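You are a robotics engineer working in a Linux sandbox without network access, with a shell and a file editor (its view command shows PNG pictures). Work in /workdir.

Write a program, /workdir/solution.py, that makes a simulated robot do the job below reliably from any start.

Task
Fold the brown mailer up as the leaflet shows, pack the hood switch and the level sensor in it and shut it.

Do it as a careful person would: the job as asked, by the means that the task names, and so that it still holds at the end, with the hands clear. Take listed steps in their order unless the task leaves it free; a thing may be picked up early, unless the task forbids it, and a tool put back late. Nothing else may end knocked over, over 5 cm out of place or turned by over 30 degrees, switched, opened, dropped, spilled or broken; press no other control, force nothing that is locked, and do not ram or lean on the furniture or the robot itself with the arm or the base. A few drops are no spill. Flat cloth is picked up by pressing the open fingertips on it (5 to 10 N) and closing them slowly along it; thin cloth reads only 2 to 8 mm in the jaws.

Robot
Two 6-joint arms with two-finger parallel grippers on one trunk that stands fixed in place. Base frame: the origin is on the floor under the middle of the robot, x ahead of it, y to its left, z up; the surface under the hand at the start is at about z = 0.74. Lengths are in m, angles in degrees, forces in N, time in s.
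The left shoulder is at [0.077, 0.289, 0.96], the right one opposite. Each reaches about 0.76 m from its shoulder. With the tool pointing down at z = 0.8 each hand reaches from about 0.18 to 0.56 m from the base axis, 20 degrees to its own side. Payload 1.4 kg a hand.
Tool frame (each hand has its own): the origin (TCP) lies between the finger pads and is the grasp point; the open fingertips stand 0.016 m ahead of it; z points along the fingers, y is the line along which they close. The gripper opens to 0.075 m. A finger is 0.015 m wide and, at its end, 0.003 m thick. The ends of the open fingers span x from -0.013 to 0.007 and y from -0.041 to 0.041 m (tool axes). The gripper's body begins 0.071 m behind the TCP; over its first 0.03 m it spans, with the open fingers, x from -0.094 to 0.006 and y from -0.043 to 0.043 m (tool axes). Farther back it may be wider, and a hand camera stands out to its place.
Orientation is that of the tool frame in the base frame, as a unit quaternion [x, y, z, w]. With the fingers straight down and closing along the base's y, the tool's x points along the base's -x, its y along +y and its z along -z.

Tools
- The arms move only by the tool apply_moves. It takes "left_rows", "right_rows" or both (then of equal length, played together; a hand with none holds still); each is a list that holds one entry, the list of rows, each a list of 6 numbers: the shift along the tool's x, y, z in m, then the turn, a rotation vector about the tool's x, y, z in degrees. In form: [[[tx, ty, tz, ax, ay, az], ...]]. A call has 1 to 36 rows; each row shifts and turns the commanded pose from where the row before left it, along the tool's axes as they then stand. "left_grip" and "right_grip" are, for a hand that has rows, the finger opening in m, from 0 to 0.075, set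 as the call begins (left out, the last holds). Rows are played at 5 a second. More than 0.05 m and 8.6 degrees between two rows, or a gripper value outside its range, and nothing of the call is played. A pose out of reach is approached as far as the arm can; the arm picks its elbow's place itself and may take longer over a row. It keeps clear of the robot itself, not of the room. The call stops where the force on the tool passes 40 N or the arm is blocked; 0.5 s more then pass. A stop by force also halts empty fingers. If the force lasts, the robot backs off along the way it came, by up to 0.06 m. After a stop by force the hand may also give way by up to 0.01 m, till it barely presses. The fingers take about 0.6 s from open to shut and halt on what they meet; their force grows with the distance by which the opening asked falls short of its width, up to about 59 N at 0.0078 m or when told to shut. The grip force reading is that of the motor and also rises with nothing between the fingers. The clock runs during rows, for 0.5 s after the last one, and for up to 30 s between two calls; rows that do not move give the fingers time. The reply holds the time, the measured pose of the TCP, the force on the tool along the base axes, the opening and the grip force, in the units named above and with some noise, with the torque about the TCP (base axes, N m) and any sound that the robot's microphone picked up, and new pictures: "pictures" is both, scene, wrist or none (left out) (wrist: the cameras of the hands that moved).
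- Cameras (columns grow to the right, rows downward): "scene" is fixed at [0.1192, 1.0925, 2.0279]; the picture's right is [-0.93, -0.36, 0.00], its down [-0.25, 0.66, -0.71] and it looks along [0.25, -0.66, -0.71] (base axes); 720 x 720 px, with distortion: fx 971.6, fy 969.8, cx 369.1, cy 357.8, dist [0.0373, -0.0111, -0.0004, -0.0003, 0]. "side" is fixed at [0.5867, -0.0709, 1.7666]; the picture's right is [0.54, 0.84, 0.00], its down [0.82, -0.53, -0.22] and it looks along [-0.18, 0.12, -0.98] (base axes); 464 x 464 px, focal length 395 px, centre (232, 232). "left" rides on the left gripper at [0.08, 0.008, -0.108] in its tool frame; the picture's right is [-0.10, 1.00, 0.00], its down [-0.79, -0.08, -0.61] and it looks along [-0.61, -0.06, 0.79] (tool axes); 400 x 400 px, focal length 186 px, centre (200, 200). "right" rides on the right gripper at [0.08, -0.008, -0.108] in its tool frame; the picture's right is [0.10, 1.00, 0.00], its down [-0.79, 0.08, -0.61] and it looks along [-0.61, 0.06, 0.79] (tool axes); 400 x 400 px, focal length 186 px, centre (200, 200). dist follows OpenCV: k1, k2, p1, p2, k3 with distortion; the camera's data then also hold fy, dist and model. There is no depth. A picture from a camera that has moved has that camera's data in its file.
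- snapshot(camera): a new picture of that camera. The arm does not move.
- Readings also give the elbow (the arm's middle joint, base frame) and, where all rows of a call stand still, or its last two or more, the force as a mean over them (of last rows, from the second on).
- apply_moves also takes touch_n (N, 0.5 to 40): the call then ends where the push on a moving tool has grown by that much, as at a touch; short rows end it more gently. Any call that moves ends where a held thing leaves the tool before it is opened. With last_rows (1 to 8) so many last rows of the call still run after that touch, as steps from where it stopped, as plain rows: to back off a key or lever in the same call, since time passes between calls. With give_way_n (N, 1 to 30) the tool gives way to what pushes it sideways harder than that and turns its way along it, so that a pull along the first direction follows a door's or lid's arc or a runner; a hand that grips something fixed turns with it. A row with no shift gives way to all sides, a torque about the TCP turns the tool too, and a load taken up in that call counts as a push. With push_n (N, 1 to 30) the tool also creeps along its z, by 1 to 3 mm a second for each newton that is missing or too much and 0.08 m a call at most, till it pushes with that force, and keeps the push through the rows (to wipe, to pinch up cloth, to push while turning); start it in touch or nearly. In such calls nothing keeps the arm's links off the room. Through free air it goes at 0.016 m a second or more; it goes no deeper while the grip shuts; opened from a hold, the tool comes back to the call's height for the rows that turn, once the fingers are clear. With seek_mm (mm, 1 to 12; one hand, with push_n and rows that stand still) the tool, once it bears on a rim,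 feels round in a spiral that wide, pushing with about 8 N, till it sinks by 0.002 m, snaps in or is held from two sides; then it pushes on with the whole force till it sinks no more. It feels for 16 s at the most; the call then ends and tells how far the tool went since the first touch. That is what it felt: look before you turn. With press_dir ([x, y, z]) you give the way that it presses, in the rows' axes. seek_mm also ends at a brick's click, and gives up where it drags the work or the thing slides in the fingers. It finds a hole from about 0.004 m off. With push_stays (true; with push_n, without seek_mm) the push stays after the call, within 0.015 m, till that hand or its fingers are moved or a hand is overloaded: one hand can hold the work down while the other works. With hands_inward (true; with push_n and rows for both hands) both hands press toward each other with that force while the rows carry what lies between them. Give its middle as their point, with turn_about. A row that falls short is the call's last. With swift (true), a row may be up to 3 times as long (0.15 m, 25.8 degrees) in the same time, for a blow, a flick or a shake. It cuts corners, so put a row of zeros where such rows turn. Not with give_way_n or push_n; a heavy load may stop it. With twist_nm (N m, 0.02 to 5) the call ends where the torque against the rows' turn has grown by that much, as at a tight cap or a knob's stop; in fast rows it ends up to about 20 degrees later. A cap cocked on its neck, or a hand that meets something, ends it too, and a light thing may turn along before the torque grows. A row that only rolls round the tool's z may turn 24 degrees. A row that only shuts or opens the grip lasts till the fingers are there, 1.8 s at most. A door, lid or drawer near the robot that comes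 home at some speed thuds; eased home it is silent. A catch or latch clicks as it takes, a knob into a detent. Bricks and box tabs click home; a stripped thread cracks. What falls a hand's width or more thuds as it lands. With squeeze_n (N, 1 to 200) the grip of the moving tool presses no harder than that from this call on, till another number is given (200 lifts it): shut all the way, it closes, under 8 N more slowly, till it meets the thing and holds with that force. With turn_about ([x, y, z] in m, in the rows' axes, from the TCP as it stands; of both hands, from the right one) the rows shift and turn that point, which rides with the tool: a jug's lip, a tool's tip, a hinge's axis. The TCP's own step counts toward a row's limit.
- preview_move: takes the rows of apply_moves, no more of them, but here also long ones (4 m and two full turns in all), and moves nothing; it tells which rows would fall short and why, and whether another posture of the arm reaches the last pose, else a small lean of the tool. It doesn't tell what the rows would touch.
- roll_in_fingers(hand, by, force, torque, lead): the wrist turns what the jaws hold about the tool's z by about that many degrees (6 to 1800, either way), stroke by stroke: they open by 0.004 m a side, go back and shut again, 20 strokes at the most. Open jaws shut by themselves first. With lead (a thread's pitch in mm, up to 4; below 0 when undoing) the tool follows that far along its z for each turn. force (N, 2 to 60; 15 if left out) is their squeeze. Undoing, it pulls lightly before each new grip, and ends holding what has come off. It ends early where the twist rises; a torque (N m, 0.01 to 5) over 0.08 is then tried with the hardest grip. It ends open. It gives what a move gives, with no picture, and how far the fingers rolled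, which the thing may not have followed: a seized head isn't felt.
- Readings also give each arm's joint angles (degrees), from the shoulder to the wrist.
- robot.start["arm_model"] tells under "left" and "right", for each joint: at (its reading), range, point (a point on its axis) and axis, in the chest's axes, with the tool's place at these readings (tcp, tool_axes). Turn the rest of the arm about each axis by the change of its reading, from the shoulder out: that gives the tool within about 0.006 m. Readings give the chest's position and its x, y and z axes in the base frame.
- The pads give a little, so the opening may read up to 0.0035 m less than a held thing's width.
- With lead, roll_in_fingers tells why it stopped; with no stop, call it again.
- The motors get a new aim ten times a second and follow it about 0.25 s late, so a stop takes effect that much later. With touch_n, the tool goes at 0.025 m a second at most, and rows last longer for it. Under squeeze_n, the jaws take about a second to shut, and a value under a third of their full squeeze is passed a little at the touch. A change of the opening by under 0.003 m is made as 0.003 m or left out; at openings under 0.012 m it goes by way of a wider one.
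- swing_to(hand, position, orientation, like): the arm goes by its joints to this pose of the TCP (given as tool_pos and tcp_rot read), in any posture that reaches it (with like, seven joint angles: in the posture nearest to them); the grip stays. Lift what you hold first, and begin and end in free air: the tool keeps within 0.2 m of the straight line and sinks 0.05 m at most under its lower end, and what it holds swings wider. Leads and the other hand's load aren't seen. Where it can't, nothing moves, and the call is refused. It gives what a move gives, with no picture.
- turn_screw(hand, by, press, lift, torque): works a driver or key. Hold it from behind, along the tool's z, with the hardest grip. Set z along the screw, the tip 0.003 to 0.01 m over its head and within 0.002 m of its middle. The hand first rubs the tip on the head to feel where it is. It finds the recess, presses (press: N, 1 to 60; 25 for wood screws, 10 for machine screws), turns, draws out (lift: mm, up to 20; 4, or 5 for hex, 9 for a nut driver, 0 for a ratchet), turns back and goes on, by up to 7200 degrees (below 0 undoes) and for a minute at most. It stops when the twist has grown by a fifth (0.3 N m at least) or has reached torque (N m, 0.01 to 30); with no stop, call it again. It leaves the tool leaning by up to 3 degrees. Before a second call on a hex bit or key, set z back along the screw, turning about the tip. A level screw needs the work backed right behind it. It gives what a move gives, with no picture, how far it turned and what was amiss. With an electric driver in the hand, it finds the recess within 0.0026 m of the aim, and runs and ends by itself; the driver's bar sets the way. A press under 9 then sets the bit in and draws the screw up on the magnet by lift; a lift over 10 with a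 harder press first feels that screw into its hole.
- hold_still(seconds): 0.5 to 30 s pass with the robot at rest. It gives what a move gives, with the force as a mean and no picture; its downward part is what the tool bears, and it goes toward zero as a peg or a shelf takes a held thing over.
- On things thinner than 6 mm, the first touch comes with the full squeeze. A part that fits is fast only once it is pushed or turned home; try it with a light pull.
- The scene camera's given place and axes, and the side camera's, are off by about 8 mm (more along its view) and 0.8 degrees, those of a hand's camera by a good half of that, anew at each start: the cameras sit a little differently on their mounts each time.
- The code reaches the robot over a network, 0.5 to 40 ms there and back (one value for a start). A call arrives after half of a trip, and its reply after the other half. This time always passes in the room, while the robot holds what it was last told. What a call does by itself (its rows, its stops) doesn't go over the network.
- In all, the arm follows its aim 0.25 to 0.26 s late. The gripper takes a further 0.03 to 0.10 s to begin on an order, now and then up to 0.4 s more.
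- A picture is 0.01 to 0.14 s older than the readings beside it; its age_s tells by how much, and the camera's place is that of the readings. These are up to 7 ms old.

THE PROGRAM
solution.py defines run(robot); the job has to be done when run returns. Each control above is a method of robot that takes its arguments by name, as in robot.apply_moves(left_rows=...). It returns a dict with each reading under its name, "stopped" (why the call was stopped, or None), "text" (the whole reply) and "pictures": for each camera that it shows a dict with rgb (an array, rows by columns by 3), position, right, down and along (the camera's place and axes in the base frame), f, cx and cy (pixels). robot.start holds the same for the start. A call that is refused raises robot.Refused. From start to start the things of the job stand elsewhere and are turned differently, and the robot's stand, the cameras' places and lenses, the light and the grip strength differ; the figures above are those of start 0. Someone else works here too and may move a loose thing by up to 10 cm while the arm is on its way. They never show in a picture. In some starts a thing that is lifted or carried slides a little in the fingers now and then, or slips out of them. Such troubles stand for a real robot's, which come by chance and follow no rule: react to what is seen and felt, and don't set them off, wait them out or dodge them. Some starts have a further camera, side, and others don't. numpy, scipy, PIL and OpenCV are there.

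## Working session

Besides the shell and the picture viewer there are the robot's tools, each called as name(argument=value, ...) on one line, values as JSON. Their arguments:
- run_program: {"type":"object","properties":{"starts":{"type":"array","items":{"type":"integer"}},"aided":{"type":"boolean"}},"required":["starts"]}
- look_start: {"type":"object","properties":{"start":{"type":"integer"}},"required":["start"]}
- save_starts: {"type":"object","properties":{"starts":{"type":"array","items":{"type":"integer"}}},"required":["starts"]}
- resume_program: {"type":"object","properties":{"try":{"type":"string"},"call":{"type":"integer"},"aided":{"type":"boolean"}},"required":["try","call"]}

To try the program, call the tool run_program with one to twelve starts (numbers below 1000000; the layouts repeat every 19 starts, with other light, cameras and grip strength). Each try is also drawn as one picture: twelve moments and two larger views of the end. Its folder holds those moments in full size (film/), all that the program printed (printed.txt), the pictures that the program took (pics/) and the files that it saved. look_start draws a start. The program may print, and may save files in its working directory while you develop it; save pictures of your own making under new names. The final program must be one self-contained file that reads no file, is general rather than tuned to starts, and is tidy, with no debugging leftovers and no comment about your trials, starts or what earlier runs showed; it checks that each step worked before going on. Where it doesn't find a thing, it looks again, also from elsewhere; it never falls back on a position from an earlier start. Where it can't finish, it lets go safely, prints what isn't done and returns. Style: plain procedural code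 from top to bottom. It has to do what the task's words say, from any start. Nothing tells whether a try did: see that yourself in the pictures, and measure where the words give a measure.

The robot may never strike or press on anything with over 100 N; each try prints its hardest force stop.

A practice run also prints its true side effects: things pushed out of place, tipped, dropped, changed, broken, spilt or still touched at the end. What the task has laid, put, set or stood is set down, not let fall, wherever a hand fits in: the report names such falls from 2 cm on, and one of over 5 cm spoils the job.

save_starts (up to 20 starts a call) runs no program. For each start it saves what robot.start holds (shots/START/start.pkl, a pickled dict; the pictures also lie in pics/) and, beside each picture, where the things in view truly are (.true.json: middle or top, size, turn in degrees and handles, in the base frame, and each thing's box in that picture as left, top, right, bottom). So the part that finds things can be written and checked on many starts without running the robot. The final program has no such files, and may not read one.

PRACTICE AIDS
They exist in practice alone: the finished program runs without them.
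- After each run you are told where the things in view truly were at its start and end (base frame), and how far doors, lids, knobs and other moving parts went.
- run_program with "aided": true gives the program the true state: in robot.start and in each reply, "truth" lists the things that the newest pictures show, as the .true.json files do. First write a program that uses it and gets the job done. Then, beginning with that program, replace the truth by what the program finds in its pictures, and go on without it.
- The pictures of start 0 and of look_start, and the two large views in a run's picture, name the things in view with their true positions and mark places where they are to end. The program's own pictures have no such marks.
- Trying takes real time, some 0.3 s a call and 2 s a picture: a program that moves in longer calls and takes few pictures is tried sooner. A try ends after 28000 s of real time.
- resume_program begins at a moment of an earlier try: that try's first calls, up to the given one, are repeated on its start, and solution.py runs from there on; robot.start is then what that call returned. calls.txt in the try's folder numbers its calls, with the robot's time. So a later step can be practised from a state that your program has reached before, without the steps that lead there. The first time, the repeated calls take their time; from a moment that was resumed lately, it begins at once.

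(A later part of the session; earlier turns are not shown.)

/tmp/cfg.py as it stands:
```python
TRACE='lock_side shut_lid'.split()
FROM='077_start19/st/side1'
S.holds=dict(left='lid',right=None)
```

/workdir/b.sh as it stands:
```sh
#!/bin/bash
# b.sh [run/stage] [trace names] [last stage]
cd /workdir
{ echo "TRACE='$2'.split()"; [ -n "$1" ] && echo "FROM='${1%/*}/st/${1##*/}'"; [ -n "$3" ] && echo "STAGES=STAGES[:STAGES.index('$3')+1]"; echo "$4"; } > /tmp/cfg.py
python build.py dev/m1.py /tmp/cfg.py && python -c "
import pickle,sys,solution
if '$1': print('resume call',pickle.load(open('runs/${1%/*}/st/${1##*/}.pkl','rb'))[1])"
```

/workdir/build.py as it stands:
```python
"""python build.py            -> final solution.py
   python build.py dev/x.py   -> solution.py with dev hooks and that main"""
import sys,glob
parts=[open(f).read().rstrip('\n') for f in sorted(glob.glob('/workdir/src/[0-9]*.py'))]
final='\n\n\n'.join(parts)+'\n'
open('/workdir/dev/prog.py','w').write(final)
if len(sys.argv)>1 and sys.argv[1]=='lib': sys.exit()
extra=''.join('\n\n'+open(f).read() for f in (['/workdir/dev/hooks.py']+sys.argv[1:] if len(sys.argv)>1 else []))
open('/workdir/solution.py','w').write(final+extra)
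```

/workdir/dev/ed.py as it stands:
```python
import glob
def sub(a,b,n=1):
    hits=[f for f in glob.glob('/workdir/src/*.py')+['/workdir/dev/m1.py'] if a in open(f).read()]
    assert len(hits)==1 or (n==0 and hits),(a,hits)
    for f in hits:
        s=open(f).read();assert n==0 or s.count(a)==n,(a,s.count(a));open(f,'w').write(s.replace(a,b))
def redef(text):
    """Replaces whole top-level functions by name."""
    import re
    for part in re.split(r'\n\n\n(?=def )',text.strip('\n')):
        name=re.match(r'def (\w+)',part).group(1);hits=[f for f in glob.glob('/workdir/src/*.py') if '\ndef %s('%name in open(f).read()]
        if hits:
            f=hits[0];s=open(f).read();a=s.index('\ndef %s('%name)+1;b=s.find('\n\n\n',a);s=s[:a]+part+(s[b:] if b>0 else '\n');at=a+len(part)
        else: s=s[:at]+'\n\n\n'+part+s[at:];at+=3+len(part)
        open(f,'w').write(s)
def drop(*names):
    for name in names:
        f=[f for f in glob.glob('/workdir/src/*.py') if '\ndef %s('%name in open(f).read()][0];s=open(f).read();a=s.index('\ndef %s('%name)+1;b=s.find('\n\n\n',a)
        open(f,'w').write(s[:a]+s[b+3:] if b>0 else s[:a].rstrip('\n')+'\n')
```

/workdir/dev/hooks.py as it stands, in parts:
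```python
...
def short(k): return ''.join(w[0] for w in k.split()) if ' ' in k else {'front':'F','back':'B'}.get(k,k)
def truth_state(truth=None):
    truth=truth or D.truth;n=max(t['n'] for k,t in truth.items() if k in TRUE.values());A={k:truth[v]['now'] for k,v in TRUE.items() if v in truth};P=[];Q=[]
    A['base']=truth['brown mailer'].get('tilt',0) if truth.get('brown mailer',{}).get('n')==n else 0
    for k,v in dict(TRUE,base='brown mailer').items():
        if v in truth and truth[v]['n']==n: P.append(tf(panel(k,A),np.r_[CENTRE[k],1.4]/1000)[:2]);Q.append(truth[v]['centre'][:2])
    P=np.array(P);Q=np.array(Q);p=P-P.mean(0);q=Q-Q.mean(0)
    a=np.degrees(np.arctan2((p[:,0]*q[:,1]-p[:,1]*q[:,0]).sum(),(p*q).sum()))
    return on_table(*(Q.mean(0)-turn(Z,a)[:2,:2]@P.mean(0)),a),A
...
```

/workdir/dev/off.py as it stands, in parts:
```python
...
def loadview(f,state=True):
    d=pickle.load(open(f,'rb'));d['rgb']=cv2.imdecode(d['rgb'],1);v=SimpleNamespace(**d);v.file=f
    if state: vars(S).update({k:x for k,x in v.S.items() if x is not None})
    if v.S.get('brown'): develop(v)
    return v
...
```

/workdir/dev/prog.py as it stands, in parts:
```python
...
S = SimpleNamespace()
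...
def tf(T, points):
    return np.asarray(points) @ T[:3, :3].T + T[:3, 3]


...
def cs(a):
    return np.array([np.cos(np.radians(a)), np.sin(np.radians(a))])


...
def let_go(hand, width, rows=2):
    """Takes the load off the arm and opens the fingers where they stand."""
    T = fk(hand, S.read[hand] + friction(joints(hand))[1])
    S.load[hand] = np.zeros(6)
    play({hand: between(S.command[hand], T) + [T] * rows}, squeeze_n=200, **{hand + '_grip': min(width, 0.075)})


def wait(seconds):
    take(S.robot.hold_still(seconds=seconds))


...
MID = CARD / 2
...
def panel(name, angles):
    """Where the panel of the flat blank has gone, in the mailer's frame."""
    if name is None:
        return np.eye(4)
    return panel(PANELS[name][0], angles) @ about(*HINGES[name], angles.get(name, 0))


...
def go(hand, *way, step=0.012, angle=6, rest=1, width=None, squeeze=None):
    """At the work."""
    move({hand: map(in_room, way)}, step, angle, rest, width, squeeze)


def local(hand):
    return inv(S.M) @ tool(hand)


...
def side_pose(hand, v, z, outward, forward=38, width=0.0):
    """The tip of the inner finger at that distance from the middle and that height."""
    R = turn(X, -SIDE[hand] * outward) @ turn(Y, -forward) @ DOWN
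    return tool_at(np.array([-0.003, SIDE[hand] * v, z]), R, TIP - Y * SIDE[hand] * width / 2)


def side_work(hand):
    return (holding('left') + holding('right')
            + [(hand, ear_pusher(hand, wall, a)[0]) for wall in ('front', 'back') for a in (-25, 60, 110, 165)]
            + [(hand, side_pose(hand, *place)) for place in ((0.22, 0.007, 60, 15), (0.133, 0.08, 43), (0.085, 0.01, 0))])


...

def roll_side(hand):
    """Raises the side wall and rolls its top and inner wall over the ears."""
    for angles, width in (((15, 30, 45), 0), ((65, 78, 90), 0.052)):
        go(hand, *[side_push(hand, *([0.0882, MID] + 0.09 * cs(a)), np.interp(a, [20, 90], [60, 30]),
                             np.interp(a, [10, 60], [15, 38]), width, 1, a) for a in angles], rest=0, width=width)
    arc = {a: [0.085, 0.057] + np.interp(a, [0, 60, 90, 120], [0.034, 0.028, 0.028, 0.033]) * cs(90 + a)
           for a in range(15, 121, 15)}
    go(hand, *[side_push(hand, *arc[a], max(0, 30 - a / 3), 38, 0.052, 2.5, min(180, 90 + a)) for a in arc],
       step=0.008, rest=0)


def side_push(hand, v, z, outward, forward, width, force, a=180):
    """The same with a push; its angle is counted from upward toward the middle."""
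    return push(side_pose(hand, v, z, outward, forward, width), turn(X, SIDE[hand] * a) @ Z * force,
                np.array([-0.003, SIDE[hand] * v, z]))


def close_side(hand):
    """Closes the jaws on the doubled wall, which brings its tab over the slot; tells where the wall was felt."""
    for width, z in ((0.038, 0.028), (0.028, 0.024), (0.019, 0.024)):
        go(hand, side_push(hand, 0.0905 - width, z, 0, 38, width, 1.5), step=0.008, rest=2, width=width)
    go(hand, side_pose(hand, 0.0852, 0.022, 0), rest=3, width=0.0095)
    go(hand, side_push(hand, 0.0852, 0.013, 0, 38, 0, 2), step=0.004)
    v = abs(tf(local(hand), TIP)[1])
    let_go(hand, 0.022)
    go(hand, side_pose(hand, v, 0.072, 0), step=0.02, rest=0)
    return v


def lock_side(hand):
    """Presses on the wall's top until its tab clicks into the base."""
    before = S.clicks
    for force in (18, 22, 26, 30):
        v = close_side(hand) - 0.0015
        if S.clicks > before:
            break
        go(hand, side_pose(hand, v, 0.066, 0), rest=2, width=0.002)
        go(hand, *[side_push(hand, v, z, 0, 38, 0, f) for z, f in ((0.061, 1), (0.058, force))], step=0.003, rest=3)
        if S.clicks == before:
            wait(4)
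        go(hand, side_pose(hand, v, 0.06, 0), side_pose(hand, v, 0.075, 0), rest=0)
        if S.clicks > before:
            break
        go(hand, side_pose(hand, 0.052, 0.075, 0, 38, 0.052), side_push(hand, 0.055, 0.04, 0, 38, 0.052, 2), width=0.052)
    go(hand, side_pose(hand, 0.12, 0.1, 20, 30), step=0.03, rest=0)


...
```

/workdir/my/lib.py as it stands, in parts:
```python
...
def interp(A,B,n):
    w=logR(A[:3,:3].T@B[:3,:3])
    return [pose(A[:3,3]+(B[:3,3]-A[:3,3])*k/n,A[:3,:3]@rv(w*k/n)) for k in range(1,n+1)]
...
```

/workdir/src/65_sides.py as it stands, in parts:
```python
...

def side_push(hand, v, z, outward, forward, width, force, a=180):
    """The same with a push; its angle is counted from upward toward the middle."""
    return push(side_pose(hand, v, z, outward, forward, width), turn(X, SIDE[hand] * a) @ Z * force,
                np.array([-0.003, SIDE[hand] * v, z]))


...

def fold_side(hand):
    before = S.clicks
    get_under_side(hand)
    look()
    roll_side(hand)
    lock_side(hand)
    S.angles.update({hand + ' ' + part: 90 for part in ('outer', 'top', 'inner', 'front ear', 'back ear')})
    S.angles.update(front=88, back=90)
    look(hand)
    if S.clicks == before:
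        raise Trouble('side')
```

resume_program(try="077_start19", call=168, aided=true)

```text
start 19: the program ran to its end; ended at 417 s after 106 calls; force stops 0; side effects: returns box lid is still touched; returns box left dust is still touched; picture: runs/081_start19/film.png
truly, at the start (base frame, m): brown mailer middle [0.441, -0.029, 0.741], turned -88.0 degrees; hood switch middle [0.491, 0.303, 0.748], turned -63.0 degrees; brown mailer inside top [0.445, -0.029, 0.743], turned -88.0 degrees; level sensor middle [0.547, -0.329, 0.748], turned -83.0 degrees; brown mailer left front ear middle [0.363, 0.074, 0.741], turned to -0.0 degrees (shut 90.0, open 0.0); brown mailer front wall middle [0.365, -0.032, 0.741], turned to 0.0 degrees (shut 90.0, open 0.0); brown mailer left wall top middle [0.437, 0.117, 0.741], turned to -0.0 degrees (shut 90.0, open 0.0); brown mailer left outer wall middle [0.438, 0.087, 0.741], turned to -0.0 degrees (shut 90.0, open 0.0); brown mailer left inner wall middle [0.436, 0.147, 0.741], turned to -0.0 degrees (shut 90.0, open 0.0); brown mailer left back ear middle [0.513, 0.079, 0.741], turned to 0.0 degrees (shut 90.0, open 0.0); brown mailer right front ear middle [0.37, -0.138, 0.741], turned to -0.0 degrees (shut 90.0, open 0.0); brown mailer back wall middle [0.518, -0.027, 0.741], turned to -0.0 degrees (shut 90.0, open 0.0); brown mailer right inner wall middle [0.447, -0.206, 0.741], turned to -0.0 degrees (shut 90.0, open 0.0); brown mailer right outer wall middle [0.445, -0.145, 0.741], turned to -0.0 degrees (shut 90.0, open 0.0); brown mailer left lid wing middle [0.59, 0.072, 0.741], turned to 0.0 degrees (shut 90.0, open 0.0); brown mailer right wall top middle [0.446, -0.176,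 0.741], turned to -0.0 degrees (shut 90.0, open 0.0)
truly, at the end (base frame, m): brown mailer middle [0.419, 0.025, 0.742], turned -81.0 degrees; hood switch middle [0.488, 0.481, 0.748], turned -5.0 degrees; brown mailer inside top [0.423, 0.026, 0.743], turned -81.0 degrees; level sensor middle [0.515, -0.481, 0.748], turned -143.0 degrees; brown mailer left lid wing middle [0.454, 0.128, 0.844], turned to 0.4 degrees (shut 90.0, open 0.0); brown mailer left back ear middle [0.435, 0.111, 0.769], turned to 97.4 degrees (shut 90.0, open 0.0); brown mailer lid middle [0.468, 0.033, 0.844], turned to 4.7 degrees (shut 90.0, open 0.0); brown mailer left front ear middle [0.376, 0.105, 0.769], turned to 87.4 degrees (shut 90.0, open 0.0); brown mailer back wall middle [0.468, 0.033, 0.769], turned to 87.1 degrees (shut 90.0, open 0.0); brown mailer left outer wall middle [0.401, 0.14, 0.742], turned to 0.8 degrees (shut 90.0, open 0.0); brown mailer left wall top middle [0.397, 0.17, 0.742], turned to -0.0 degrees (shut 90.0, open 0.0); brown mailer right lid wing middle [0.483, -0.063, 0.844], turned to -1.4 degrees (shut 90.0, open 0.0); brown mailer tuck flap middle [0.466, 0.032, 0.915], turned to -0.0 degrees (shut 90.0, open 0.0); brown mailer right inner wall middle [0.441, -0.119, 0.785], turned to 49.2 degrees (shut 90.0, open 0.0); brown mailer left inner wall middle [0.392, 0.2, 0.743], turned to -0.1 degrees (shut 90.0, open 0.0); brown mailer front wall middle [0.368, 0.017, 0.769], turned to 84.7 degrees (shut 90.0, open 0.0)
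truly, parts that move: brown mailer left front ear turns from 90 (shut) to 0 (open) degrees: -0 at the start, -0 to 87.5 on the way, 87.4 at the end; brown mailer front wall turns from 90 (shut) to 0 (open) degrees: 0 at the start, 0 to 93 on the way, 84.7 at the end; brown mailer left wall top turns from 90 (shut) to 0 (open) degrees: -0 at the start, -0 to -0 on the way, -0 at the end; brown mailer left outer wall turns from 90 (shut) to 0 (open) degrees: -0 at the start, -0 to 0.9 on the way, 0.8 at the end; brown mailer left inner wall turns from 90 (shut) to 0 (open) degrees: -0 at the start, -0.1 to -0 on the way, -0.1 at the end; brown mailer left back ear turns from 90 (shut) to 0 (open) degrees: 0 at the start, 0 to 97.5 on the way, 97.4 at the end; brown mailer right front ear turns from 90 (shut) to 0 (open) degrees: -0 at the start, -0 to 128.4 on the way, 91.5 at the end; brown mailer back wall turns from 90 (shut) to 0 (open) degrees: -0 at the start, -0 to 92.8 on the way, 87.1 at the end
 r [-5 -91 22] w9.9/1 F 5 5 0  rfe=90 rbe=90 rt=66 ri=112
  #187 r [-5 -90 13] w9.9/0 F -4 -4 6 
  #189 r [-6 -96 13] [-5 -74 13] w22.0/0 F -1 0 -1  ri=107
  #191 r [-1 -93 76] [-1 -71 76] w21.8/0 F -2 0 -5  lid=1 ro=56 rt=40 ri=64
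  #193 r [-2 -84 67] w1.8/0 F -1 -3 4  ro=49 rt=43 ri=71
  #195 r [-7 -77 53] w2.0/0 F 0 1 21  F=82 rfe=115 ro=58 ri=76
  #198 r [-3 -84 74] w1.8/0 F -1 0 -6  F=85 rfe=92 ro=50 rt=41 ri=65
  #200 r [-5 -124 41] [-4 -72 38] w52.1/1 F 0 -2 6  rfe=73 ro=25 rt=55 ri=72
  #202 r [-4 -120 36] [-3 -82 32] w38.6/3 F -12 -12 12  rfe=89 rbe=92 ro=23 rt=66 ri=74
  #204 r [-4 -115 34] [-3 -87 31] w27.9/2 F -4 -3 17  rfe=84 rbe=86 ro=14 rt=68
  #206 r [-3 -114 33] [-2 -95 31] w19.4/4 F -5 -1 16  rfe=75 rbe=77 ro=4 rt=65 ri=79
  #208 r [0 -108 34] w10.0/8 F -4 -1 14  rbe=72 ro=-0 rt=60 ri=85
  #210 r [0 -110 33] w9.9/7 F -6 -2 22  rt=55 ri=90
  #212 r [0 -123 36] [1 -101 34] w21.7/0 F -3 -2 4  rt=50 ri=84
  #214 r [-1 -117 77] [0 -96 77] w21.8/0 F 5 4 -3  rbe=76 ro=12 rt=39 ri=62
  #216 r [-6 -104 67] w2.0/0 F 1 -1 4 
  #218 r [-75 -132 1] w1.8/0 F 2 0 12  rbe=78 ro=10 rt=33 ri=54
  #221 r [-8 -103 73] w2.0/0 F -1 1 -6  B=90 ro=13
  #223 r [-19 -111 29] [-19 -59 27] w51.6/0 F -1 2 4  F=87
  #225 r [-15 -94 20] [-14 -57 20] w37.6/0 F -6 -5 3  F=85 rfe=80
  #227 r [-12 -91 20] [-12 -64 20] w27.6/0 F 6 5 -3  rfe=87
  #229 r [-14 -93 17] [-13 -74 17] w18.6/0 F 7 5 -3  rfe=91
  #231 r [-7 -88 21] w9.2/0 F 7 6 -3 
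  #233 r [-15 -91 6] w9.2/0 F 1 2 4  F=82
  #235 r [-14 -95 6] [-14 -72 6] w22.2/0 F -1 -1 0  ro=11
  #237 r [-4 -95 73] [-4 -73 73] w22.2/0 F 0 1 -6  ro=13
  #239 r [-8 -87 65] w2.3/0 F -1 0 4 
  #241 r [-7 -91 31] w2.3/0 F 4 1 18  F=93 B=88 lid=4 lw=2
  #244 r [5 -85 74] w2.3/0 F 0 -2 -5  rfe=84
  #246 r [-7 -112 31] [-9 -59 29] w52.3/0 F 0 2 4  F=87
  #248 r [-4 -91 23] [-5 -53 22] w38.4/0 F -5 -4 3 
  #250 r [-4 -90 20] [-5 -62 20] w28.3/0 F 3 4 0  rfe=92
  #252 r [-4 -95 17] [-4 -76 16] w19.2/0 F 5 5 -4 
  #254 r [2 -87 19] w8.7/0 F 6 6 -4 
  #256 r [-4 -90 5] w8.7/0 F 0 0 4 
  #258 r [-4 -93 6] [-4 -72 6] w21.6/0 F -4 -2 0  rbe=74 ro=10
  #260 r [5 -93 74] [4 -71 74] w21.7/0 F -1 0 -6  lw=0 rbe=78 ro=13
  #262 r [0 -83 68] w1.3/0 F 1 -1 5 
  #264 r [-56 -115 -1] w1.3/0 F 0 0 19  F=85 ro=-0
  #267 r [3 -83 74] w1.3/0 F 0 -1 -6  ro=12
  #269 r [-7 -110 32] [-8 -58 31] w52.3/0 F -1 2 4 
  #271 r [10 -145 94] [9 -96 111] w52.3/0 F 0 0 -5  rt=31 ri=49
#274 417s  0.60 [419 25 9] e[-1 1 -0.0] rbe=78/90 ro=12/89 rt=31/90
TROUBLE side1 side
```

```bash
cd /workdir; PYTHONPATH=dev python - <<'E'
from ed import *
redef('''def roll_side(hand):
    """Raises the side wall and rolls its top over the ears."""
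    for angles, width in (((15, 30, 45), 0), ((65, 78, 90), 0.022)):
        go(hand, *[side_push(hand, *([0.0882, MID] + 0.09 * cs(a)), np.interp(a, [20, 90], [60, 30]),
                             np.interp(a, [10, 60], [15, 38]), width, 1, a) for a in angles], rest=0, width=width)
    go(hand, *[side_push(hand, v, z, outward, 38, 0.022, 3, a) for v, z, outward, a in (
        (0.07, 0.087, 25, 110), (0.069, 0.073, 30, 135), (0.072, 0.065, 45, 145))], step=0.006, rest=0)


def press_top(hand, force):
    """One fingertip keeps the side wall upright while the other presses on its top."""
    go(hand, side_push(hand, 0.077, 0.063, 60, 30, 0.022, 3, 145), rest=0)
    go(hand, side_push(hand, 0.077, 0.056, 60, 30, 0.022, force, 174), step=0.003, rest=3)


def close_side(hand):
    """Closes the jaws on the doubled wall and strokes it downward, which brings its tab into the slot."""
    go(hand, side_push(hand, 0.077, 0.058, 60, 30, 0.022, 3, 145), side_push(hand, 0.07, 0.053, 30, 38, 0.022, 2), rest=0)
    go(hand, side_push(hand, 0.054, 0.048, 15, 38, 0.038, 1.5), rest=0, width=0.038)
    for width, z in ((0.038, 0.028), (0.028, 0.024), (0.016, 0.028)):
        go(hand, side_push(hand, 0.0905 - width, z, 0, 38, width, 1.5), step=0.008, width=width)
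    go(hand, side_pose(hand, 0.0852, 0.025, 0), rest=4, width=0, squeeze=7)
    go(hand, side_push(hand, 0.0852, 0.018, 0, 38, 0, 8), step=0.004, rest=2)
    go(hand, local(hand))
    let_go(hand, 0.022)
    go(hand, *[side_pose(hand, *place, 38, 0.022) for place in ((0.069, 0.03, 0), (0.069, 0.052, 15), (0.072, 0.064, 42))],
       rest=0)
''')
redef('''def lock_side(hand):
    """The top is creased flat first, so that its spring drives the tab into the slot; then it is pressed home."""
    before = S.clicks
    press_top(hand, 16)
    for force in (20, 25, 29):
        wait(10)
        close_side(hand)
        press_top(hand, 12 if S.clicks > before else force)
        if S.clicks > before:
            break
    go(hand, side_pose(hand, 0.079, 0.059, 60, 30, 0.022), side_pose(hand, 0.12, 0.09, 45, 30), step=0.02, rest=0)
''')
sub("((0.22, 0.007, 60, 15), (0.133, 0.08, 43), (0.085, 0.01, 0))","((0.22, 0.007, 60, 15), (0.133, 0.08, 43), (0.083, 0.04, 60, 30), (0.085, 0.01, 0))")
E
./b.sh; python dev/dry.py 0 17 | cut -c1-200;./b.sh 077_start19/side1 "roll_side lock_side" "side1" "S.holds=dict(left='lid',right=None)"
```

```text
start 0
hood switch [  0.431   0.48  -52.763] [0.491, 0.303, 0.748] -63.0
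level sensor [   0.52   -0.48 -143.  ] [0.547, -0.329, 0.748] -83.0
hood switch [ 93. 267.   8.]
level sensor [  79. -367.    8.]
TROUBLE wing2 the right hand did not get hold of the side wall
544s lay:drag[24, 80, 26, 224, 217] back:pinch_ear[0, 108, 165, 519, 184]
start 17
hood switch [  0.394   0.48  -87.881] [0.269, 0.34, 0.748] -92.0
level sensor [   0.52    -0.446 -136.72 ] [0.395, -0.221, 0.748] -101.0
hood switch [-166.  456.    8.]
level sensor [ 24. -87.   8.]
TROUBLE wing2 the left hand did not get hold of the side wall
549s aside:park[2, 103, 172, 329, 137] lay:drag[17, 37, 34, 227, 123] ears1:fold_ear[19, 23, 99, 446, -4]
resume call 168
```

resume_program(try="077_start19", call=168, aided=true)

```text
start 19: the program ran to its end; ended at 431 s after 96 calls; force stops 0; side effects: returns box lid is still touched; returns box left dust is still touched; picture: runs/082_start19/film.png
truly, at the start (base frame, m): brown mailer middle [0.441, -0.029, 0.741], turned -88.0 degrees; hood switch middle [0.491, 0.303, 0.748], turned -63.0 degrees; brown mailer inside top [0.445, -0.029, 0.743], turned -88.0 degrees; level sensor middle [0.547, -0.329, 0.748], turned -83.0 degrees; brown mailer left front ear middle [0.363, 0.074, 0.741], turned to -0.0 degrees (shut 90.0, open 0.0); brown mailer front wall middle [0.365, -0.032, 0.741], turned to 0.0 degrees (shut 90.0, open 0.0); brown mailer left wall top middle [0.437, 0.117, 0.741], turned to -0.0 degrees (shut 90.0, open 0.0); brown mailer left outer wall middle [0.438, 0.087, 0.741], turned to -0.0 degrees (shut 90.0, open 0.0); brown mailer left inner wall middle [0.436, 0.147, 0.741], turned to -0.0 degrees (shut 90.0, open 0.0); brown mailer left back ear middle [0.513, 0.079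, 0.741], turned to 0.0 degrees (shut 90.0, open 0.0); brown mailer right front ear middle [0.37, -0.138, 0.741], turned to -0.0 degrees (shut 90.0, open 0.0); brown mailer back wall middle [0.518, -0.027, 0.741], turned to -0.0 degrees (shut 90.0, open 0.0); brown mailer right inner wall middle [0.447, -0.206, 0.741], turned to -0.0 degrees (shut 90.0, open 0.0); brown mailer right outer wall middle [0.445, -0.145, 0.741], turned to -0.0 degrees (shut 90.0, open 0.0); brown mailer left lid wing middle [0.59, 0.072, 0.741], turned to 0.0 degrees (shut 90.0, open 0.0); brown mailer right wall top middle [0.446, -0.176, 0.741], turned to -0.0 degrees (shut 90.0, open 0.0)
truly, at the end (base frame, m): brown mailer middle [0.425, 0.025, 0.742], turned -79.0 degrees; hood switch middle [0.488, 0.481, 0.748], turned -5.0 degrees; brown mailer inside top [0.429, 0.026, 0.743], turned -79.0 degrees; level sensor middle [0.515, -0.481, 0.748], turned -143.0 degrees; brown mailer left lid wing middle [0.454, 0.129, 0.844], turned to -3.2 degrees (shut 90.0, open 0.0); brown mailer left back ear middle [0.437, 0.111, 0.768], turned to 97.4 degrees (shut 90.0, open 0.0); brown mailer lid middle [0.471, 0.034, 0.844], turned to 1.8 degrees (shut 90.0, open 0.0); brown mailer left front ear middle [0.38, 0.104, 0.769], turned to 87.4 degrees (shut 90.0, open 0.0); brown mailer back wall middle [0.473, 0.034, 0.769], turned to 90.0 degrees (shut 90.0, open 0.0); brown mailer left outer wall middle [0.403, 0.139, 0.742], turned to 1.0 degrees (shut 90.0, open 0.0); brown mailer left wall top middle [0.397, 0.169, 0.742], turned to -0.0 degrees (shut 90.0, open 0.0); brown mailer tuck flap middle [0.469, 0.033, 0.915], turned to -0.0 degrees (shut 90.0, open 0.0); brown mailer right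 lid wing middle [0.49, -0.061, 0.844], turned to -1.5 degrees (shut 90.0, open 0.0); brown mailer right inner wall middle [0.443, -0.071, 0.807], turned to 34.0 degrees (shut 90.0, open 0.0); brown mailer left inner wall middle [0.392, 0.199, 0.743], turned to -0.1 degrees (shut 90.0, open 0.0); brown mailer right wall top middle [0.447, -0.093, 0.789], turned to 58.0 degrees (shut 90.0, open 0.0)
truly, parts that move: brown mailer left front ear turns from 90 (shut) to 0 (open) degrees: -0 at the start, -0 to 87.5 on the way, 87.4 at the end; brown mailer front wall turns from 90 (shut) to 0 (open) degrees: 0 at the start, 0 to 88.6 on the way, 86.9 at the end; brown mailer left wall top turns from 90 (shut) to 0 (open) degrees: -0 at the start, -0 to -0 on the way, -0 at the end; brown mailer left outer wall turns from 90 (shut) to 0 (open) degrees: -0 at the start, -0 to 1 on the way, 1 at the end; brown mailer left inner wall turns from 90 (shut) to 0 (open) degrees: -0 at the start, -0.1 to -0 on the way, -0.1 at the end; brown mailer left back ear turns from 90 (shut) to 0 (open) degrees: 0 at the start, 0 to 97.5 on the way, 97.4 at the end; brown mailer right front ear turns from 90 (shut) to 0 (open) degrees: -0 at the start, -0 to 103.5 on the way, 87.4 at the end; brown mailer back wall turns from 90 (shut) to 0 (open) degrees: -0 at the start, -0 to 91.9 on the way, 90 at the end
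62] [-8 -69 78] w21.7/0 F -4 -5 14  base=0 rfe=94 rbe=109 rt=50 ri=2
  #182 r [-7 -84 62] [-8 -75 82] w21.5/0 F -9 -5 14  rbe=112 rt=44
  #184 r [-8 -83 56] [-9 -73 74] w20.3/0 F -10 -7 25  rfe=96 rbe=114 rt=69
  #187 r [-4 -79 61] [-5 -61 73] w21.7/0 F -8 -6 7  rt=74
  #189 r [16 -80 62] [15 -44 73] w37.6/0 F -7 -4 8  rfe=92 rbe=98 rt=64 ri=9
  #191 r [19 -78 59] [19 -40 60] w37.7/0 F -8 -4 10  rt=74 ri=14
  #193 r [19 -78 58] [19 -50 58] w27.7/0 F -2 3 16  rfe=90 rt=83 ri=9
  #195 r [19 -78 57] [19 -62 57] w15.7/0 F 0 4 14  rt=89 ri=7
  #197 r [20 -77 57] w0.0/44 F -1 2 15  rt=92
  #199 r [-4 -66 21] w0.0/44 F 3 3 10  F=85 rbe=89 ro=89 rt=95 ri=63
  #201 r [-2 -64 23] w0.0/45 F -3 -1 3 
  #203 r [-2 -63 24] [-3 -41 26] w21.8/0 F -3 1 -2  ri=60
  #205 r [-4 -78 58] [-5 -62 73] w21.8/0 F -1 2 6  rfe=87 ro=78 rt=74 ri=42
  #207 r [-4 -77 58] [-4 -67 77] w21.6/0 F -5 1 9  rfe=92 ro=79
  #209 r [-9 -78 46] [-10 -68 64] w20.0/0 F -2 0 28  rt=79 ri=36
  #212 r [-3 -72 55] [-4 -54 66] w21.7/0 F -3 -1 -1  F=87 ro=83 rt=76 ri=47
  #214 r [-2 -69 50] [-3 -33 62] w37.4/0 F -7 -3 5  rfe=89 ro=85 ri=56
  #216 r [-1 -71 34] [-1 -33 35] w37.4/0 F -6 -3 3  ro=89 rt=98 ri=62
  #218 r [-1 -70 31] [-2 -43 32] w27.2/0 F 0 5 6 
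  #220 r [-4 -71 32] [-4 -55 32] w15.9/0 F 7 9 -4  ri=64
  #222 r [-4 -70 30] w0.0/45 F -1 3 4 
  #224 r [-5 -67 21] w0.0/45 F 0 4 12 
  #226 r [-4 -66 23] w0.0/45 F -3 1 5  ri=62
  #228 r [-3 -64 25] [-4 -42 26] w21.8/0 F -6 0 -1  lw=-3 ri=59
  #230 r [-3 -79 58] [-3 -63 73] w21.8/0 F 0 1 6  ro=77 rt=74 ri=42
  #232 r [-2 -80 58] [-3 -69 77] w21.7/0 F -5 0 8 
  #234 r [-9 -79 46] [-9 -70 63] w19.8/0 F -7 -4 33  ri=44
  #237 r [-2 -72 55] [-3 -54 67] w21.7/0 F -1 0 -3  B=90 ro=82 rt=77
  #239 r [-1 -69 51] [-2 -34 63] w37.4/0 F -8 -2 6  rt=72 ri=54
  #241 r [0 -70 35] [0 -32 36] w37.4/0 F -5 -3 4  ro=89 rt=98 ri=61
  #243 r [-1 -70 32] [-1 -43 33] w27.3/0 F 1 7 6 
  #245 r [-4 -71 32] [-4 -55 33] w15.9/0 F 8 9 -5  ri=63
  #247 r [-4 -69 30] w0.0/45 F 1 4 3 
  #249 r [-5 -66 20] w0.0/45 F 1 5 11  ri=61
  #251 r [-4 -65 22] w0.0/45 F -1 0 4 
  #253 r [-4 -63 23] [-4 -41 25] w21.8/0 F -3 0 -2  ri=58
  #255 r [-5 -76 57] [-5 -60 72] w21.8/0 F 0 2 5  ro=80 rt=75 ri=43
  #257 r [-4 -75 57] [-5 -65 76] w21.7/0 F -5 1 9  rt=77 ri=39
  #259 r [-10 -77 44] [-10 -68 61] w19.5/0 F -2 0 36  rfe=92 rt=82 ri=32
  #261 r [-2 -122 89] [-2 -107 105] w22.0/0 F -1 2 -4  rfe=87 ro=53 rt=58
#264 431s  0.59 [425 25 11] e[-4 2 0.4] F=87/92 B=90/85 ro=53/92
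TROUBLE side1 side
```

```bash
cd /workdir; head -4 runs/082_start19/printed.txt | cut -c1-140; PYTHONPATH=dev python - <<'E'
from ed import *
redef('''def roll_side(hand):
    """Raises the side wall and rolls its top over the ears, until the outer fingertip lies on the wall."""
    for angles, width in (((15, 30, 45), 0), ((65, 78, 90), 0.052)):
        go(hand, *[side_push(hand, *([0.0882, MID] + 0.09 * cs(a)), np.interp(a, [20, 90], [60, 30]),
                             np.interp(a, [10, 60], [15, 38]), width, 1, a) for a in angles], rest=0, width=width)
    go(hand, *[side_push(hand, v, z, outward, 38, 0.052, 2.5, a) for v, z, outward, a in (
        (0.073, 0.087, 25, 110), (0.064, 0.078, 28, 135), (0.06, 0.066, 36, 160), (0.062, 0.063, 50, 165))],
       step=0.008, rest=0)
    go(hand, side_push(hand, 0.07, 0.062, 55, 34, 0.036, 3, 165), width=0.036)
''')
redef('''def press_top(hand, force):
    """One fingertip keeps the side wall upright while the other presses on its top."""
    go(hand, side_push(hand, 0.078, 0.061, 60, 30, 0.022, 3, 155), width=0.022)
    go(hand, side_push(hand, 0.078, 0.056, 60, 30, 0.022, force, 175), step=0.003, rest=3)
''')
redef('''def close_side(hand):
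    """Closes the jaws on the doubled wall and strokes it downward, which brings its tab into the slot."""
    go(hand, side_push(hand, 0.079, 0.057, 60, 30, 0.022, 3), side_push(hand, 0.073, 0.052, 35, 38, 0.022, 3), rest=0)
    go(hand, side_push(hand, 0.056, 0.044, 15, 38, 0.038, 2), rest=0, width=0.038)
    for width, z in ((0.038, 0.028), (0.028, 0.022), (0.016, 0.024)):
        go(hand, side_push(hand, 0.0905 - width, z, 0, 38, width, 1.5), step=0.008, width=width)
    go(hand, side_pose(hand, 0.0852, 0.025, 0), rest=4, width=0, squeeze=7)
    go(hand, side_push(hand, 0.0852, 0.018, 0, 38, 0, 8), step=0.004, rest=2)
    go(hand, local(hand))
    let_go(hand, 0.022)
    go(hand, side_pose(hand, 0.07, 0.04, 0, 38, 0.022), rest=0)
    go(hand, *[side_pose(hand, *place, 38, 0.036) for place in ((0.06, 0.052, 22), (0.069, 0.065, 50))],
       rest=0, width=0.036)
''')
E
./b.sh 077_start19/side1 "roll_side lock_side" "side1" "S.holds=dict(left='lid',right=None)"
```

```text
#174 313s  0.60 [423 28 10] e[-1 0 -0.1] F=79/78 B=90/90 lfe=87/88 lbe=98/98 rfe=92/91 rbe=98/97 ro=8/6 rt=4/5 ri=4/5
  #176 r [-7 -148 66] w0.0/42 F 7 -3 -5  base=2 B=92 ro=44 rt=6 ri=5
  #178 r [-7 -103 78] [-7 -84 89] w22.0/0 F -1 -2 -5  rw=-2 ro=91 rt=8
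  #180 r [-8 -83 62] [-8 -69 78] w21.7/0 F -4 -5 14  base=0 rfe=94 rbe=109 rt=50 ri=2
resume call 168
```

resume_program(try="077_start19", call=168, aided=true)

```text
start 19: the program ran to its end; ended at 433 s after 107 calls; force stops 0; side effects: returns box lid is still touched; returns box left dust is still touched; picture: runs/083_start19/film.png
truly, at the start (base frame, m): brown mailer middle [0.441, -0.029, 0.741], turned -88.0 degrees; hood switch middle [0.491, 0.303, 0.748], turned -63.0 degrees; brown mailer inside top [0.445, -0.029, 0.743], turned -88.0 degrees; level sensor middle [0.547, -0.329, 0.748], turned -83.0 degrees; brown mailer left front ear middle [0.363, 0.074, 0.741], turned to -0.0 degrees (shut 90.0, open 0.0); brown mailer front wall middle [0.365, -0.032, 0.741], turned to 0.0 degrees (shut 90.0, open 0.0); brown mailer left wall top middle [0.437, 0.117, 0.741], turned to -0.0 degrees (shut 90.0, open 0.0); brown mailer left outer wall middle [0.438, 0.087, 0.741], turned to -0.0 degrees (shut 90.0, open 0.0); brown mailer left inner wall middle [0.436, 0.147, 0.741], turned to -0.0 degrees (shut 90.0, open 0.0); brown mailer left back ear middle [0.513, 0.079, 0.741], turned to 0.0 degrees (shut 90.0, open 0.0); brown mailer right front ear middle [0.37, -0.138, 0.741], turned to -0.0 degrees (shut 90.0, open 0.0); brown mailer back wall middle [0.518, -0.027, 0.741], turned to -0.0 degrees (shut 90.0, open 0.0); brown mailer right inner wall middle [0.447, -0.206, 0.741], turned to -0.0 degrees (shut 90.0, open 0.0); brown mailer right outer wall middle [0.445, -0.145, 0.741], turned to -0.0 degrees (shut 90.0, open 0.0); brown mailer left lid wing middle [0.59, 0.072, 0.741], turned to 0.0 degrees (shut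 90.0, open 0.0); brown mailer right wall top middle [0.446, -0.176, 0.741], turned to -0.0 degrees (shut 90.0, open 0.0)
truly, at the end (base frame, m): brown mailer middle [0.427, 0.029, 0.742], turned -79.0 degrees; hood switch middle [0.488, 0.481, 0.748], turned -5.0 degrees; brown mailer inside top [0.431, 0.03, 0.743], turned -79.0 degrees; level sensor middle [0.515, -0.481, 0.748], turned -143.0 degrees; brown mailer left lid wing middle [0.454, 0.133, 0.844], turned to -1.0 degrees (shut 90.0, open 0.0); brown mailer left back ear middle [0.438, 0.115, 0.767], turned to 97.4 degrees (shut 90.0, open 0.0); brown mailer lid middle [0.473, 0.038, 0.844], turned to 0.2 degrees (shut 90.0, open 0.0); brown mailer left front ear middle [0.381, 0.107, 0.769], turned to 87.4 degrees (shut 90.0, open 0.0); brown mailer back wall middle [0.475, 0.039, 0.769], turned to 91.2 degrees (shut 90.0, open 0.0); brown mailer left outer wall middle [0.404, 0.143, 0.742], turned to 0.7 degrees (shut 90.0, open 0.0); brown mailer left wall top middle [0.398, 0.173, 0.742], turned to -0.0 degrees (shut 90.0, open 0.0); brown mailer tuck flap middle [0.471, 0.038, 0.915], turned to -0.0 degrees (shut 90.0, open 0.0); brown mailer right lid wing middle [0.492, -0.057, 0.844], turned to -0.2 degrees (shut 90.0, open 0.0); brown mailer right inner wall middle [0.448, -0.075, 0.806], turned to 93.5 degrees (shut 90.0, open 0.0); brown mailer left inner wall middle [0.392, 0.202, 0.743], turned to -0.1 degrees (shut 90.0, open 0.0); brown mailer front wall middle [0.378, 0.019, 0.769], turned to 86.5 degrees (shut 90.0, open 0.0)
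truly, parts that move: brown mailer left front ear turns from 90 (shut) to 0 (open) degrees: -0 at the start, -0 to 87.5 on the way, 87.4 at the end; brown mailer front wall turns from 90 (shut) to 0 (open) degrees: 0 at the start, 0 to 86.6 on the way, 86.5 at the end; brown mailer left wall top turns from 90 (shut) to 0 (open) degrees: -0 at the start, -0 to -0 on the way, -0 at the end; brown mailer left outer wall turns from 90 (shut) to 0 (open) degrees: -0 at the start, -0 to 0.9 on the way, 0.7 at the end; brown mailer left inner wall turns from 90 (shut) to 0 (open) degrees: -0 at the start, -0.1 to -0 on the way, -0.1 at the end; brown mailer left back ear turns from 90 (shut) to 0 (open) degrees: 0 at the start, 0 to 97.5 on the way, 97.4 at the end; brown mailer right front ear turns from 90 (shut) to 0 (open) degrees: -0 at the start, -0 to 91.5 on the way, 90.7 at the end; brown mailer back wall turns from 90 (shut) to 0 (open) degrees: -0 at the start, -0 to 92.8 on the way, 91.2 at the end
] w26.0/1 F -1 1 7  ro=90 rt=88 ri=67
  #198 r [-4 -90 22] [-4 -73 22] w16.5/4 F 8 4 -4  rbe=92 rt=76 ri=93
  #200 r [-4 -90 23] w8.8/22 F 8 4 -5  rbe=90 rt=69 ri=111
  #202 r [-5 -89 20] w8.8/22 F 0 -1 18 
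  #204 r [-4 -89 22] w8.8/23 F -2 0 8 
  #206 r [-4 -95 22] [-4 -74 22] w21.8/0 F 0 0 -1  ri=99
  #208 r [-6 -92 34] [-6 -70 34] w22.1/1 F 2 -2 -8  ro=88 rt=66 ri=92
  #210 r [-5 -100 31] [-4 -76 58] w36.1/1 F 3 -1 4  rfe=86 ro=73 rt=50 ri=67
  #212 r [-5 -95 34] [-5 -82 55] w24.7/19 F -8 -1 7  rfe=88 ro=82 rt=14 ri=113
  #214 r [-8 -95 29] [-7 -82 50] w24.6/18 F -7 -7 27  rt=8 ri=118
  #218 r [-7 -93 36] [-7 -75 48] w21.6/1 F 6 0 -4  ro=86 rt=50 ri=95
  #220 r [-11 -92 29] [-11 -56 39] w37.7/0 F -6 -5 3  F=85 ro=84 rt=47 ri=86
  #222 r [-10 -92 25] [-10 -54 25] w37.7/0 F -7 -5 2  ro=87 rt=50 ri=94
  #224 r [-9 -91 21] [-9 -63 21] w27.8/0 F -1 1 5  ro=89 rt=55 ri=101
  #226 r [-8 -90 20] [-8 -75 20] w15.1/1 F 6 5 -5  rfe=90 rt=61 ri=111
  #228 r [-8 -90 21] w8.5/30 F 3 2 -1  rt=64 ri=116
  #230 r [-9 -88 19] w8.5/30 F 0 -2 14 
  #232 r [-9 -89 20] w8.5/30 F 0 -1 3 
  #234 r [-8 -92 21] [-8 -70 21] w21.6/0 F 3 4 -2  rt=61 ri=105
  #236 r [-9 -92 35] [-9 -70 35] w21.7/1 F 2 -2 -7  lid=1 rt=54
  #238 r [-5 -98 30] [-4 -74 57] w35.9/1 F 1 -1 4  rfe=87 ro=76 rt=38 ri=78
  #240 r [-5 -92 34] [-5 -79 55] w24.6/18 F -8 -1 6  rfe=89 ro=86 rt=-18 ri=142
  #242 r [-9 -93 24] [-9 -80 45] w24.3/16 F -6 -5 27  rt=-26 ri=148
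  #246 r [-7 -92 37] [-8 -74 49] w22.4/2 F 5 1 -1  ro=88 rt=-13 ri=144
  #248 r [-14 -92 27] [-14 -55 37] w38.4/0 F -5 -3 3  ro=85 rt=18 ri=116
  #250 r [-13 -93 30] [-13 -53 31] w40.0/12 F -11 -9 10  rt=14 ri=122
  #252 r [-13 -90 30] [-12 -57 31] w33.5/44 F -6 -2 14  lid=-1 rw=0 ro=89 rt=-14 ri=148
  #254 r [-13 -90 30] [-12 -58 31] w31.7/48 F -4 1 15  rt=-18 ri=153
  #256 r [-12 -90 30] [-11 -57 32] w33.1/9 F -3 2 12  rw=2 rt=-21
  #258 r [-13 -90 28] [-12 -57 29] w33.1/9 F -8 0 21  F=86
  #260 r [-12 -90 31] [-11 -56 32] w33.3/10 F -1 1 9  ri=155
  #262 r [-12 -89 31] [-11 -58 33] w30.6/55 F -4 -2 1  rw=4
  #264 r [-11 -89 32] [-10 -59 33] w30.6/54 F 0 -3 -10 
  #266 r [-12 -93 33] [-11 -69 61] w36.4/0 F 1 1 5  rbe=92 rt=-9 ri=142
  #268 r [-11 -94 37] [-11 -82 56] w22.4/5 F -8 -2 8  rw=1 ro=85 ri=136
  #270 r [-18 -91 23] [-17 -79 44] w23.7/13 F -7 -7 32  rfe=91 ro=90 rt=-29 ri=153
  #272 r [-1 -122 89] [-1 -107 105] w21.5/0 F -1 2 -6  B=91 ro=52 rt=-4 ri=94
#275 433s  0.56 [427 29 11] e[-4 2 0.2] F=86/91 ro=52/91 rt=-4/90
TROUBLE side1 side
```

```bash
cd /workdir; sed -n 4,12p runs/083_start19/printed.txt | cut -c1-140; cat > /tmp/a.py <<'E'
exec(open('dev/off.py').read())
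for n in (196,198,200,202,204,206):
    v=loadview('runs/083_start19/v/%04d.pkl'%n);M,A=truth_state(v.truth)
    print(v.n,'w%.1f'%(v.openings['right']*1000),*['%s=%.1f'%(short(k),A[k]) for k in('front','back','right outer','right top','right inner')],(tf(panel('right inner',{**A,'base':0}),[0,-.207,MID])*1000).round(1)[1:])
for t,i in((77,89),(70,107),(70,110),(73,106),(81,98),(99,50)): print(t,i,(tf(panel('right inner',{'right outer':90,'right top':t,'right inner':i}),[0,-.207,MID])*1000).round(1)[1:])
E
python /tmp/a.py; grep -h "lt=\|rt=" runs/06[0-4]_start13/printed.txt | cut -c1-175 | grep -i "seat\|^0.0\|click\|^b1" | tail -22
```

```text
  #180 r [-8 -91 22] [-8 -58 61] w51.7/1 F 2 1 7  rt=64 ri=22
  #182 r [-6 -92 27] [-6 -71 57] w36.3/2 F -5 0 7  rfe=89 ro=88 rt=66 ri=40
  #184 r [-6 -92 29] [-6 -76 53] w28.5/37 F -8 2 5  rt=78 ri=49
  #186 r [-7 -92 26] [-7 -77 50] w28.3/37 F -6 -2 21  ro=86 rt=75 ri=51
  #190 r [-8 -92 36] [-8 -74 49] w22.4/3 F 7 2 -2  rbe=90 ro=88 rt=83 ri=54
  #192 r [-8 -93 32] [-9 -55 42] w38.4/0 F -7 -4 4  F=82 rt=80 ri=46
  #194 r [-6 -93 28] [-6 -54 28] w38.4/1 F -7 -6 4  ri=61
  #196 r [-5 -90 23] [-5 -64 23] w26.0/1 F -1 1 7  ro=90 rt=88 ri=67
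  #198 r [-4 -90 22] [-4 -73 22] w16.5/4 F 8 4 -4  rbe=92 rt=76 ri=93
196 w26.0 F=82.8 B=91.4 ro=90.4 rt=88.5 ri=66.9 [-57.5   4.7]
198 w16.5 F=82.9 B=91.4 ro=90.1 rt=75.7 ri=93.4 [-70.7   2.3]
200 w8.8 F=82.9 B=91.4 ro=90.2 rt=69.4 ri=110.7 [-81.7   2. ]
202 w8.8 F=82.9 B=91.4 ro=90.2 rt=69.4 ri=110.6 [-81.6   2. ]
204 w8.8 F=82.9 B=91.4 ro=90.2 rt=69.4 ri=110.6 [-81.6   2. ]
206 w21.8 F=82.9 B=91.4 ro=88.9 rt=68.6 ri=98.6 [-69.1   3.9]
77 89 [-67.6   2.9]
70 107 [-78.6   2.1]
70 110 [-81.6   2. ]
73 106 [-80.5   1.7]
81 98 [-80.3   0.7]
99 50 [-52.    6.6]
0.016 [-7.2 75.5  2.7] [-7.2 91.   2.8] w15.5 f0.1 0 F=88 B=88 lo=90 lt=62 li=111 rt=81 lid=-1 lw=-28 rw=-1?
0.013 [-6.5 78.3  2.8] [-6.5 89.5  2.9] w11.2 f3.6 0 F=88 B=88 lo=90 lt=63 li=114 rt=81 lid=-1 lw=-28 rw=-1?
0.0095 [-5.1 79.6  3.1] [-5.1 89.7  3.1] w10.1 f2.5 0 F=88 B=88 lo=90 lt=64 li=115 rt=81 lid=-1 lw=-28 rw=-1?
0.028 [-16.5  68.1  10.9] [-16.3  95.5  11.4] w27.4 f0.2 0 F=88 B=88 lo=90 lt=49 li=117 lid=-3
0.02 [-13.4  72.3   6.1] [-13.1  91.7   6.4] w19.4 f0.3 0 F=88 B=88 lo=90 lt=50 li=121 lid=-3
0.016 [-12.   75.4   5.1] [-11.9  91.2   5.3] w15.8 f0.8 0 F=88 B=88 lo=90 lt=51 li=123 lid=-3
0.013 [-10.5  76.2   3.3] [-10.4  89.5   3.3] w13.3 f2.7 0 F=88 B=88 lo=90 lt=52 li=122 lid=-3
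0.0095 [-8.8 80.9  2.9] [-8.8 89.2  2.9] w8.3 f48.4 0 F=88 B=88 lo=90 lt=58 li=122 lid=-3
b120 [-0.9 55.2 40.3] [ -0.7 106.7  40.3] w51.5 f0.2 0 F=83 B=92 lfe=96 lbe=96 lo=90 lt=68 li=58
b140 [-3.2 57.2 23.7] [-3.2 95.  23.5] w37.8 f0.2 0 F=83 B=92 lfe=89 lbe=94 lo=88 lt=79 li=67
b155 [-3.8 64.  14.6] [-3.8 91.7 14.7] w27.7 f0.6 0 F=83 B=91 lfe=89 lbe=91 lo=88 lt=85 li=74
0.024 [-4.7 66.7  7.8] [-4.6 90.8  8. ] w24.1 f2.1 0 F=83 B=91 lfe=89 lbe=90 lo=89 lt=88 li=77
0.02 [-7.3 71.8  3. ] [-7.3 92.   3. ] w20.2 f0.0 0 F=83 B=91 lfe=90 lbe=90 lo=89 lt=75 li=95 lid=0
0.0165 [-6.9 74.9  3.1] [-6.9 90.7  3.1] w15.8 f46.5 0 F=83 B=91 lfe=91 lbe=92 lo=90 lt=70 li=103 lid=1
0.013 [-7.  81.2  2.6] [-7.  94.2  2.9] w13.0 f0.0 0 F=83 B=91 lfe=90 lbe=90 lo=90 lt=72 li=108 lid=1
0.0095 [-7.  80.7  2.7] [-7.  90.8  2.9] w10.1 f0.1 0 F=83 B=91 lfe=90 lbe=90 lo=90 lt=72 li=108 lid=1
```

```bash
cd /workdir; PYTHONPATH=dev python - <<'E'
from ed import *
redef('''def roll_side(hand):
    """Raises the side wall and creases its top flat onto the ears, so that its spring will drive the tab down."""
    for angles, width in (((15, 30, 45), 0), ((65, 78, 90), 0.052)):
        go(hand, *[side_push(hand, *([0.0882, MID] + 0.09 * cs(a)), np.interp(a, [20, 90], [60, 30]),
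                             np.interp(a, [10, 60], [15, 38]), width, 1, a) for a in angles], rest=0, width=width)
    go(hand, *[side_push(hand, v, z, 25, 38, 0.052, force, a) for v, z, force, a in (
        (0.073, 0.087, 2.5, 110), (0.065, 0.078, 3, 135), (0.064, 0.07, 3.5, 150), (0.072, 0.063, 6, 165))],
       step=0.006, rest=0)
    go(hand, side_push(hand, 0.072, 0.056, 20, 38, 0.052, 10, 172), step=0.003)
    wait(6)


def close_side(hand):
    """Draws the inner wall down and slowly outward, until its tab drops into the slot."""
    go(hand, *[side_push(hand, *place, 38, 0.052, 3) for place in ((0.06, 0.052, 10), (0.056, 0.04, 0))],
       step=0.008, rest=0)
    for width, z in ((0.038, 0.028), (0.028, 0.021), (0.017, 0.019)):
        go(hand, side_push(hand, 0.0905 - width, z, 0, 38, width, 1.5), step=0.008, rest=2, width=width)
    go(hand, side_push(hand, 0.0805, 0.012, 0, 38, 0.017, 3, 255), side_push(hand, 0.0825, 0.006, 0, 38, 0.017, 5, 255),
       step=0.001, rest=4)
    go(hand, side_pose(hand, 0.075, 0.008, 0, 38, 0.017), rest=0)
    go(hand, side_pose(hand, 0.0852, 0.07, 0), step=0.02, rest=0, width=0.026)
''')
drop('close_side') if 0 else None
E
python - <<'E'
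import re
s=open('/workdir/src/65_sides.py').read()
a=s.index('def press_top');b=s.index('def side_push');s=s[:a]+s[b:]
a=s.rindex('def close_side');b=s.index('def fold_side')
s=s[:a]+'''def lock_side(hand, force):
    """Presses on the wall's top, so that the tab clicks home."""
    go(hand, side_pose(hand, 0.0835, 0.067, 0), rest=2, width=0.002)
    go(hand, *[side_push(hand, 0.0835, z, 0, 38, 0, f) for z, f in ((0.061, 1), (0.058, force))], step=0.003, rest=3)
    go(hand, side_pose(hand, 0.0835, 0.059, 0), side_pose(hand, 0.1, 0.09, 10), step=0.02, rest=0)


'''+s[b:]
s=s.replace("    lock_side(hand)\n","    close_side(hand)\n    lock_side(hand, 18)\n")
open('/workdir/src/65_sides.py','w').write(s)
E
grep -n "^def " src/65_sides.py | tr '\n' ' '
./b.sh 077_start19/side1 "roll_side lock_side close_side" "side1" "S.holds=dict(left='lid',right=None)"
```

```text
3:def ear_pusher(hand, wall, a): 16:def side_pose(hand, v, z, outward, forward=38, width=0.0): 22:def side_work(hand): 28:def fold_ear(hand, wall, top=165): 48:def fold_ears(hand): 58:def get_under_side(hand): 68:def roll_side(hand): 80:def side_push(hand, v, z, outward, forward, width, force, a=180): 86:def lock_side(hand, force): 93:def fold_side(hand): resume call 168
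```

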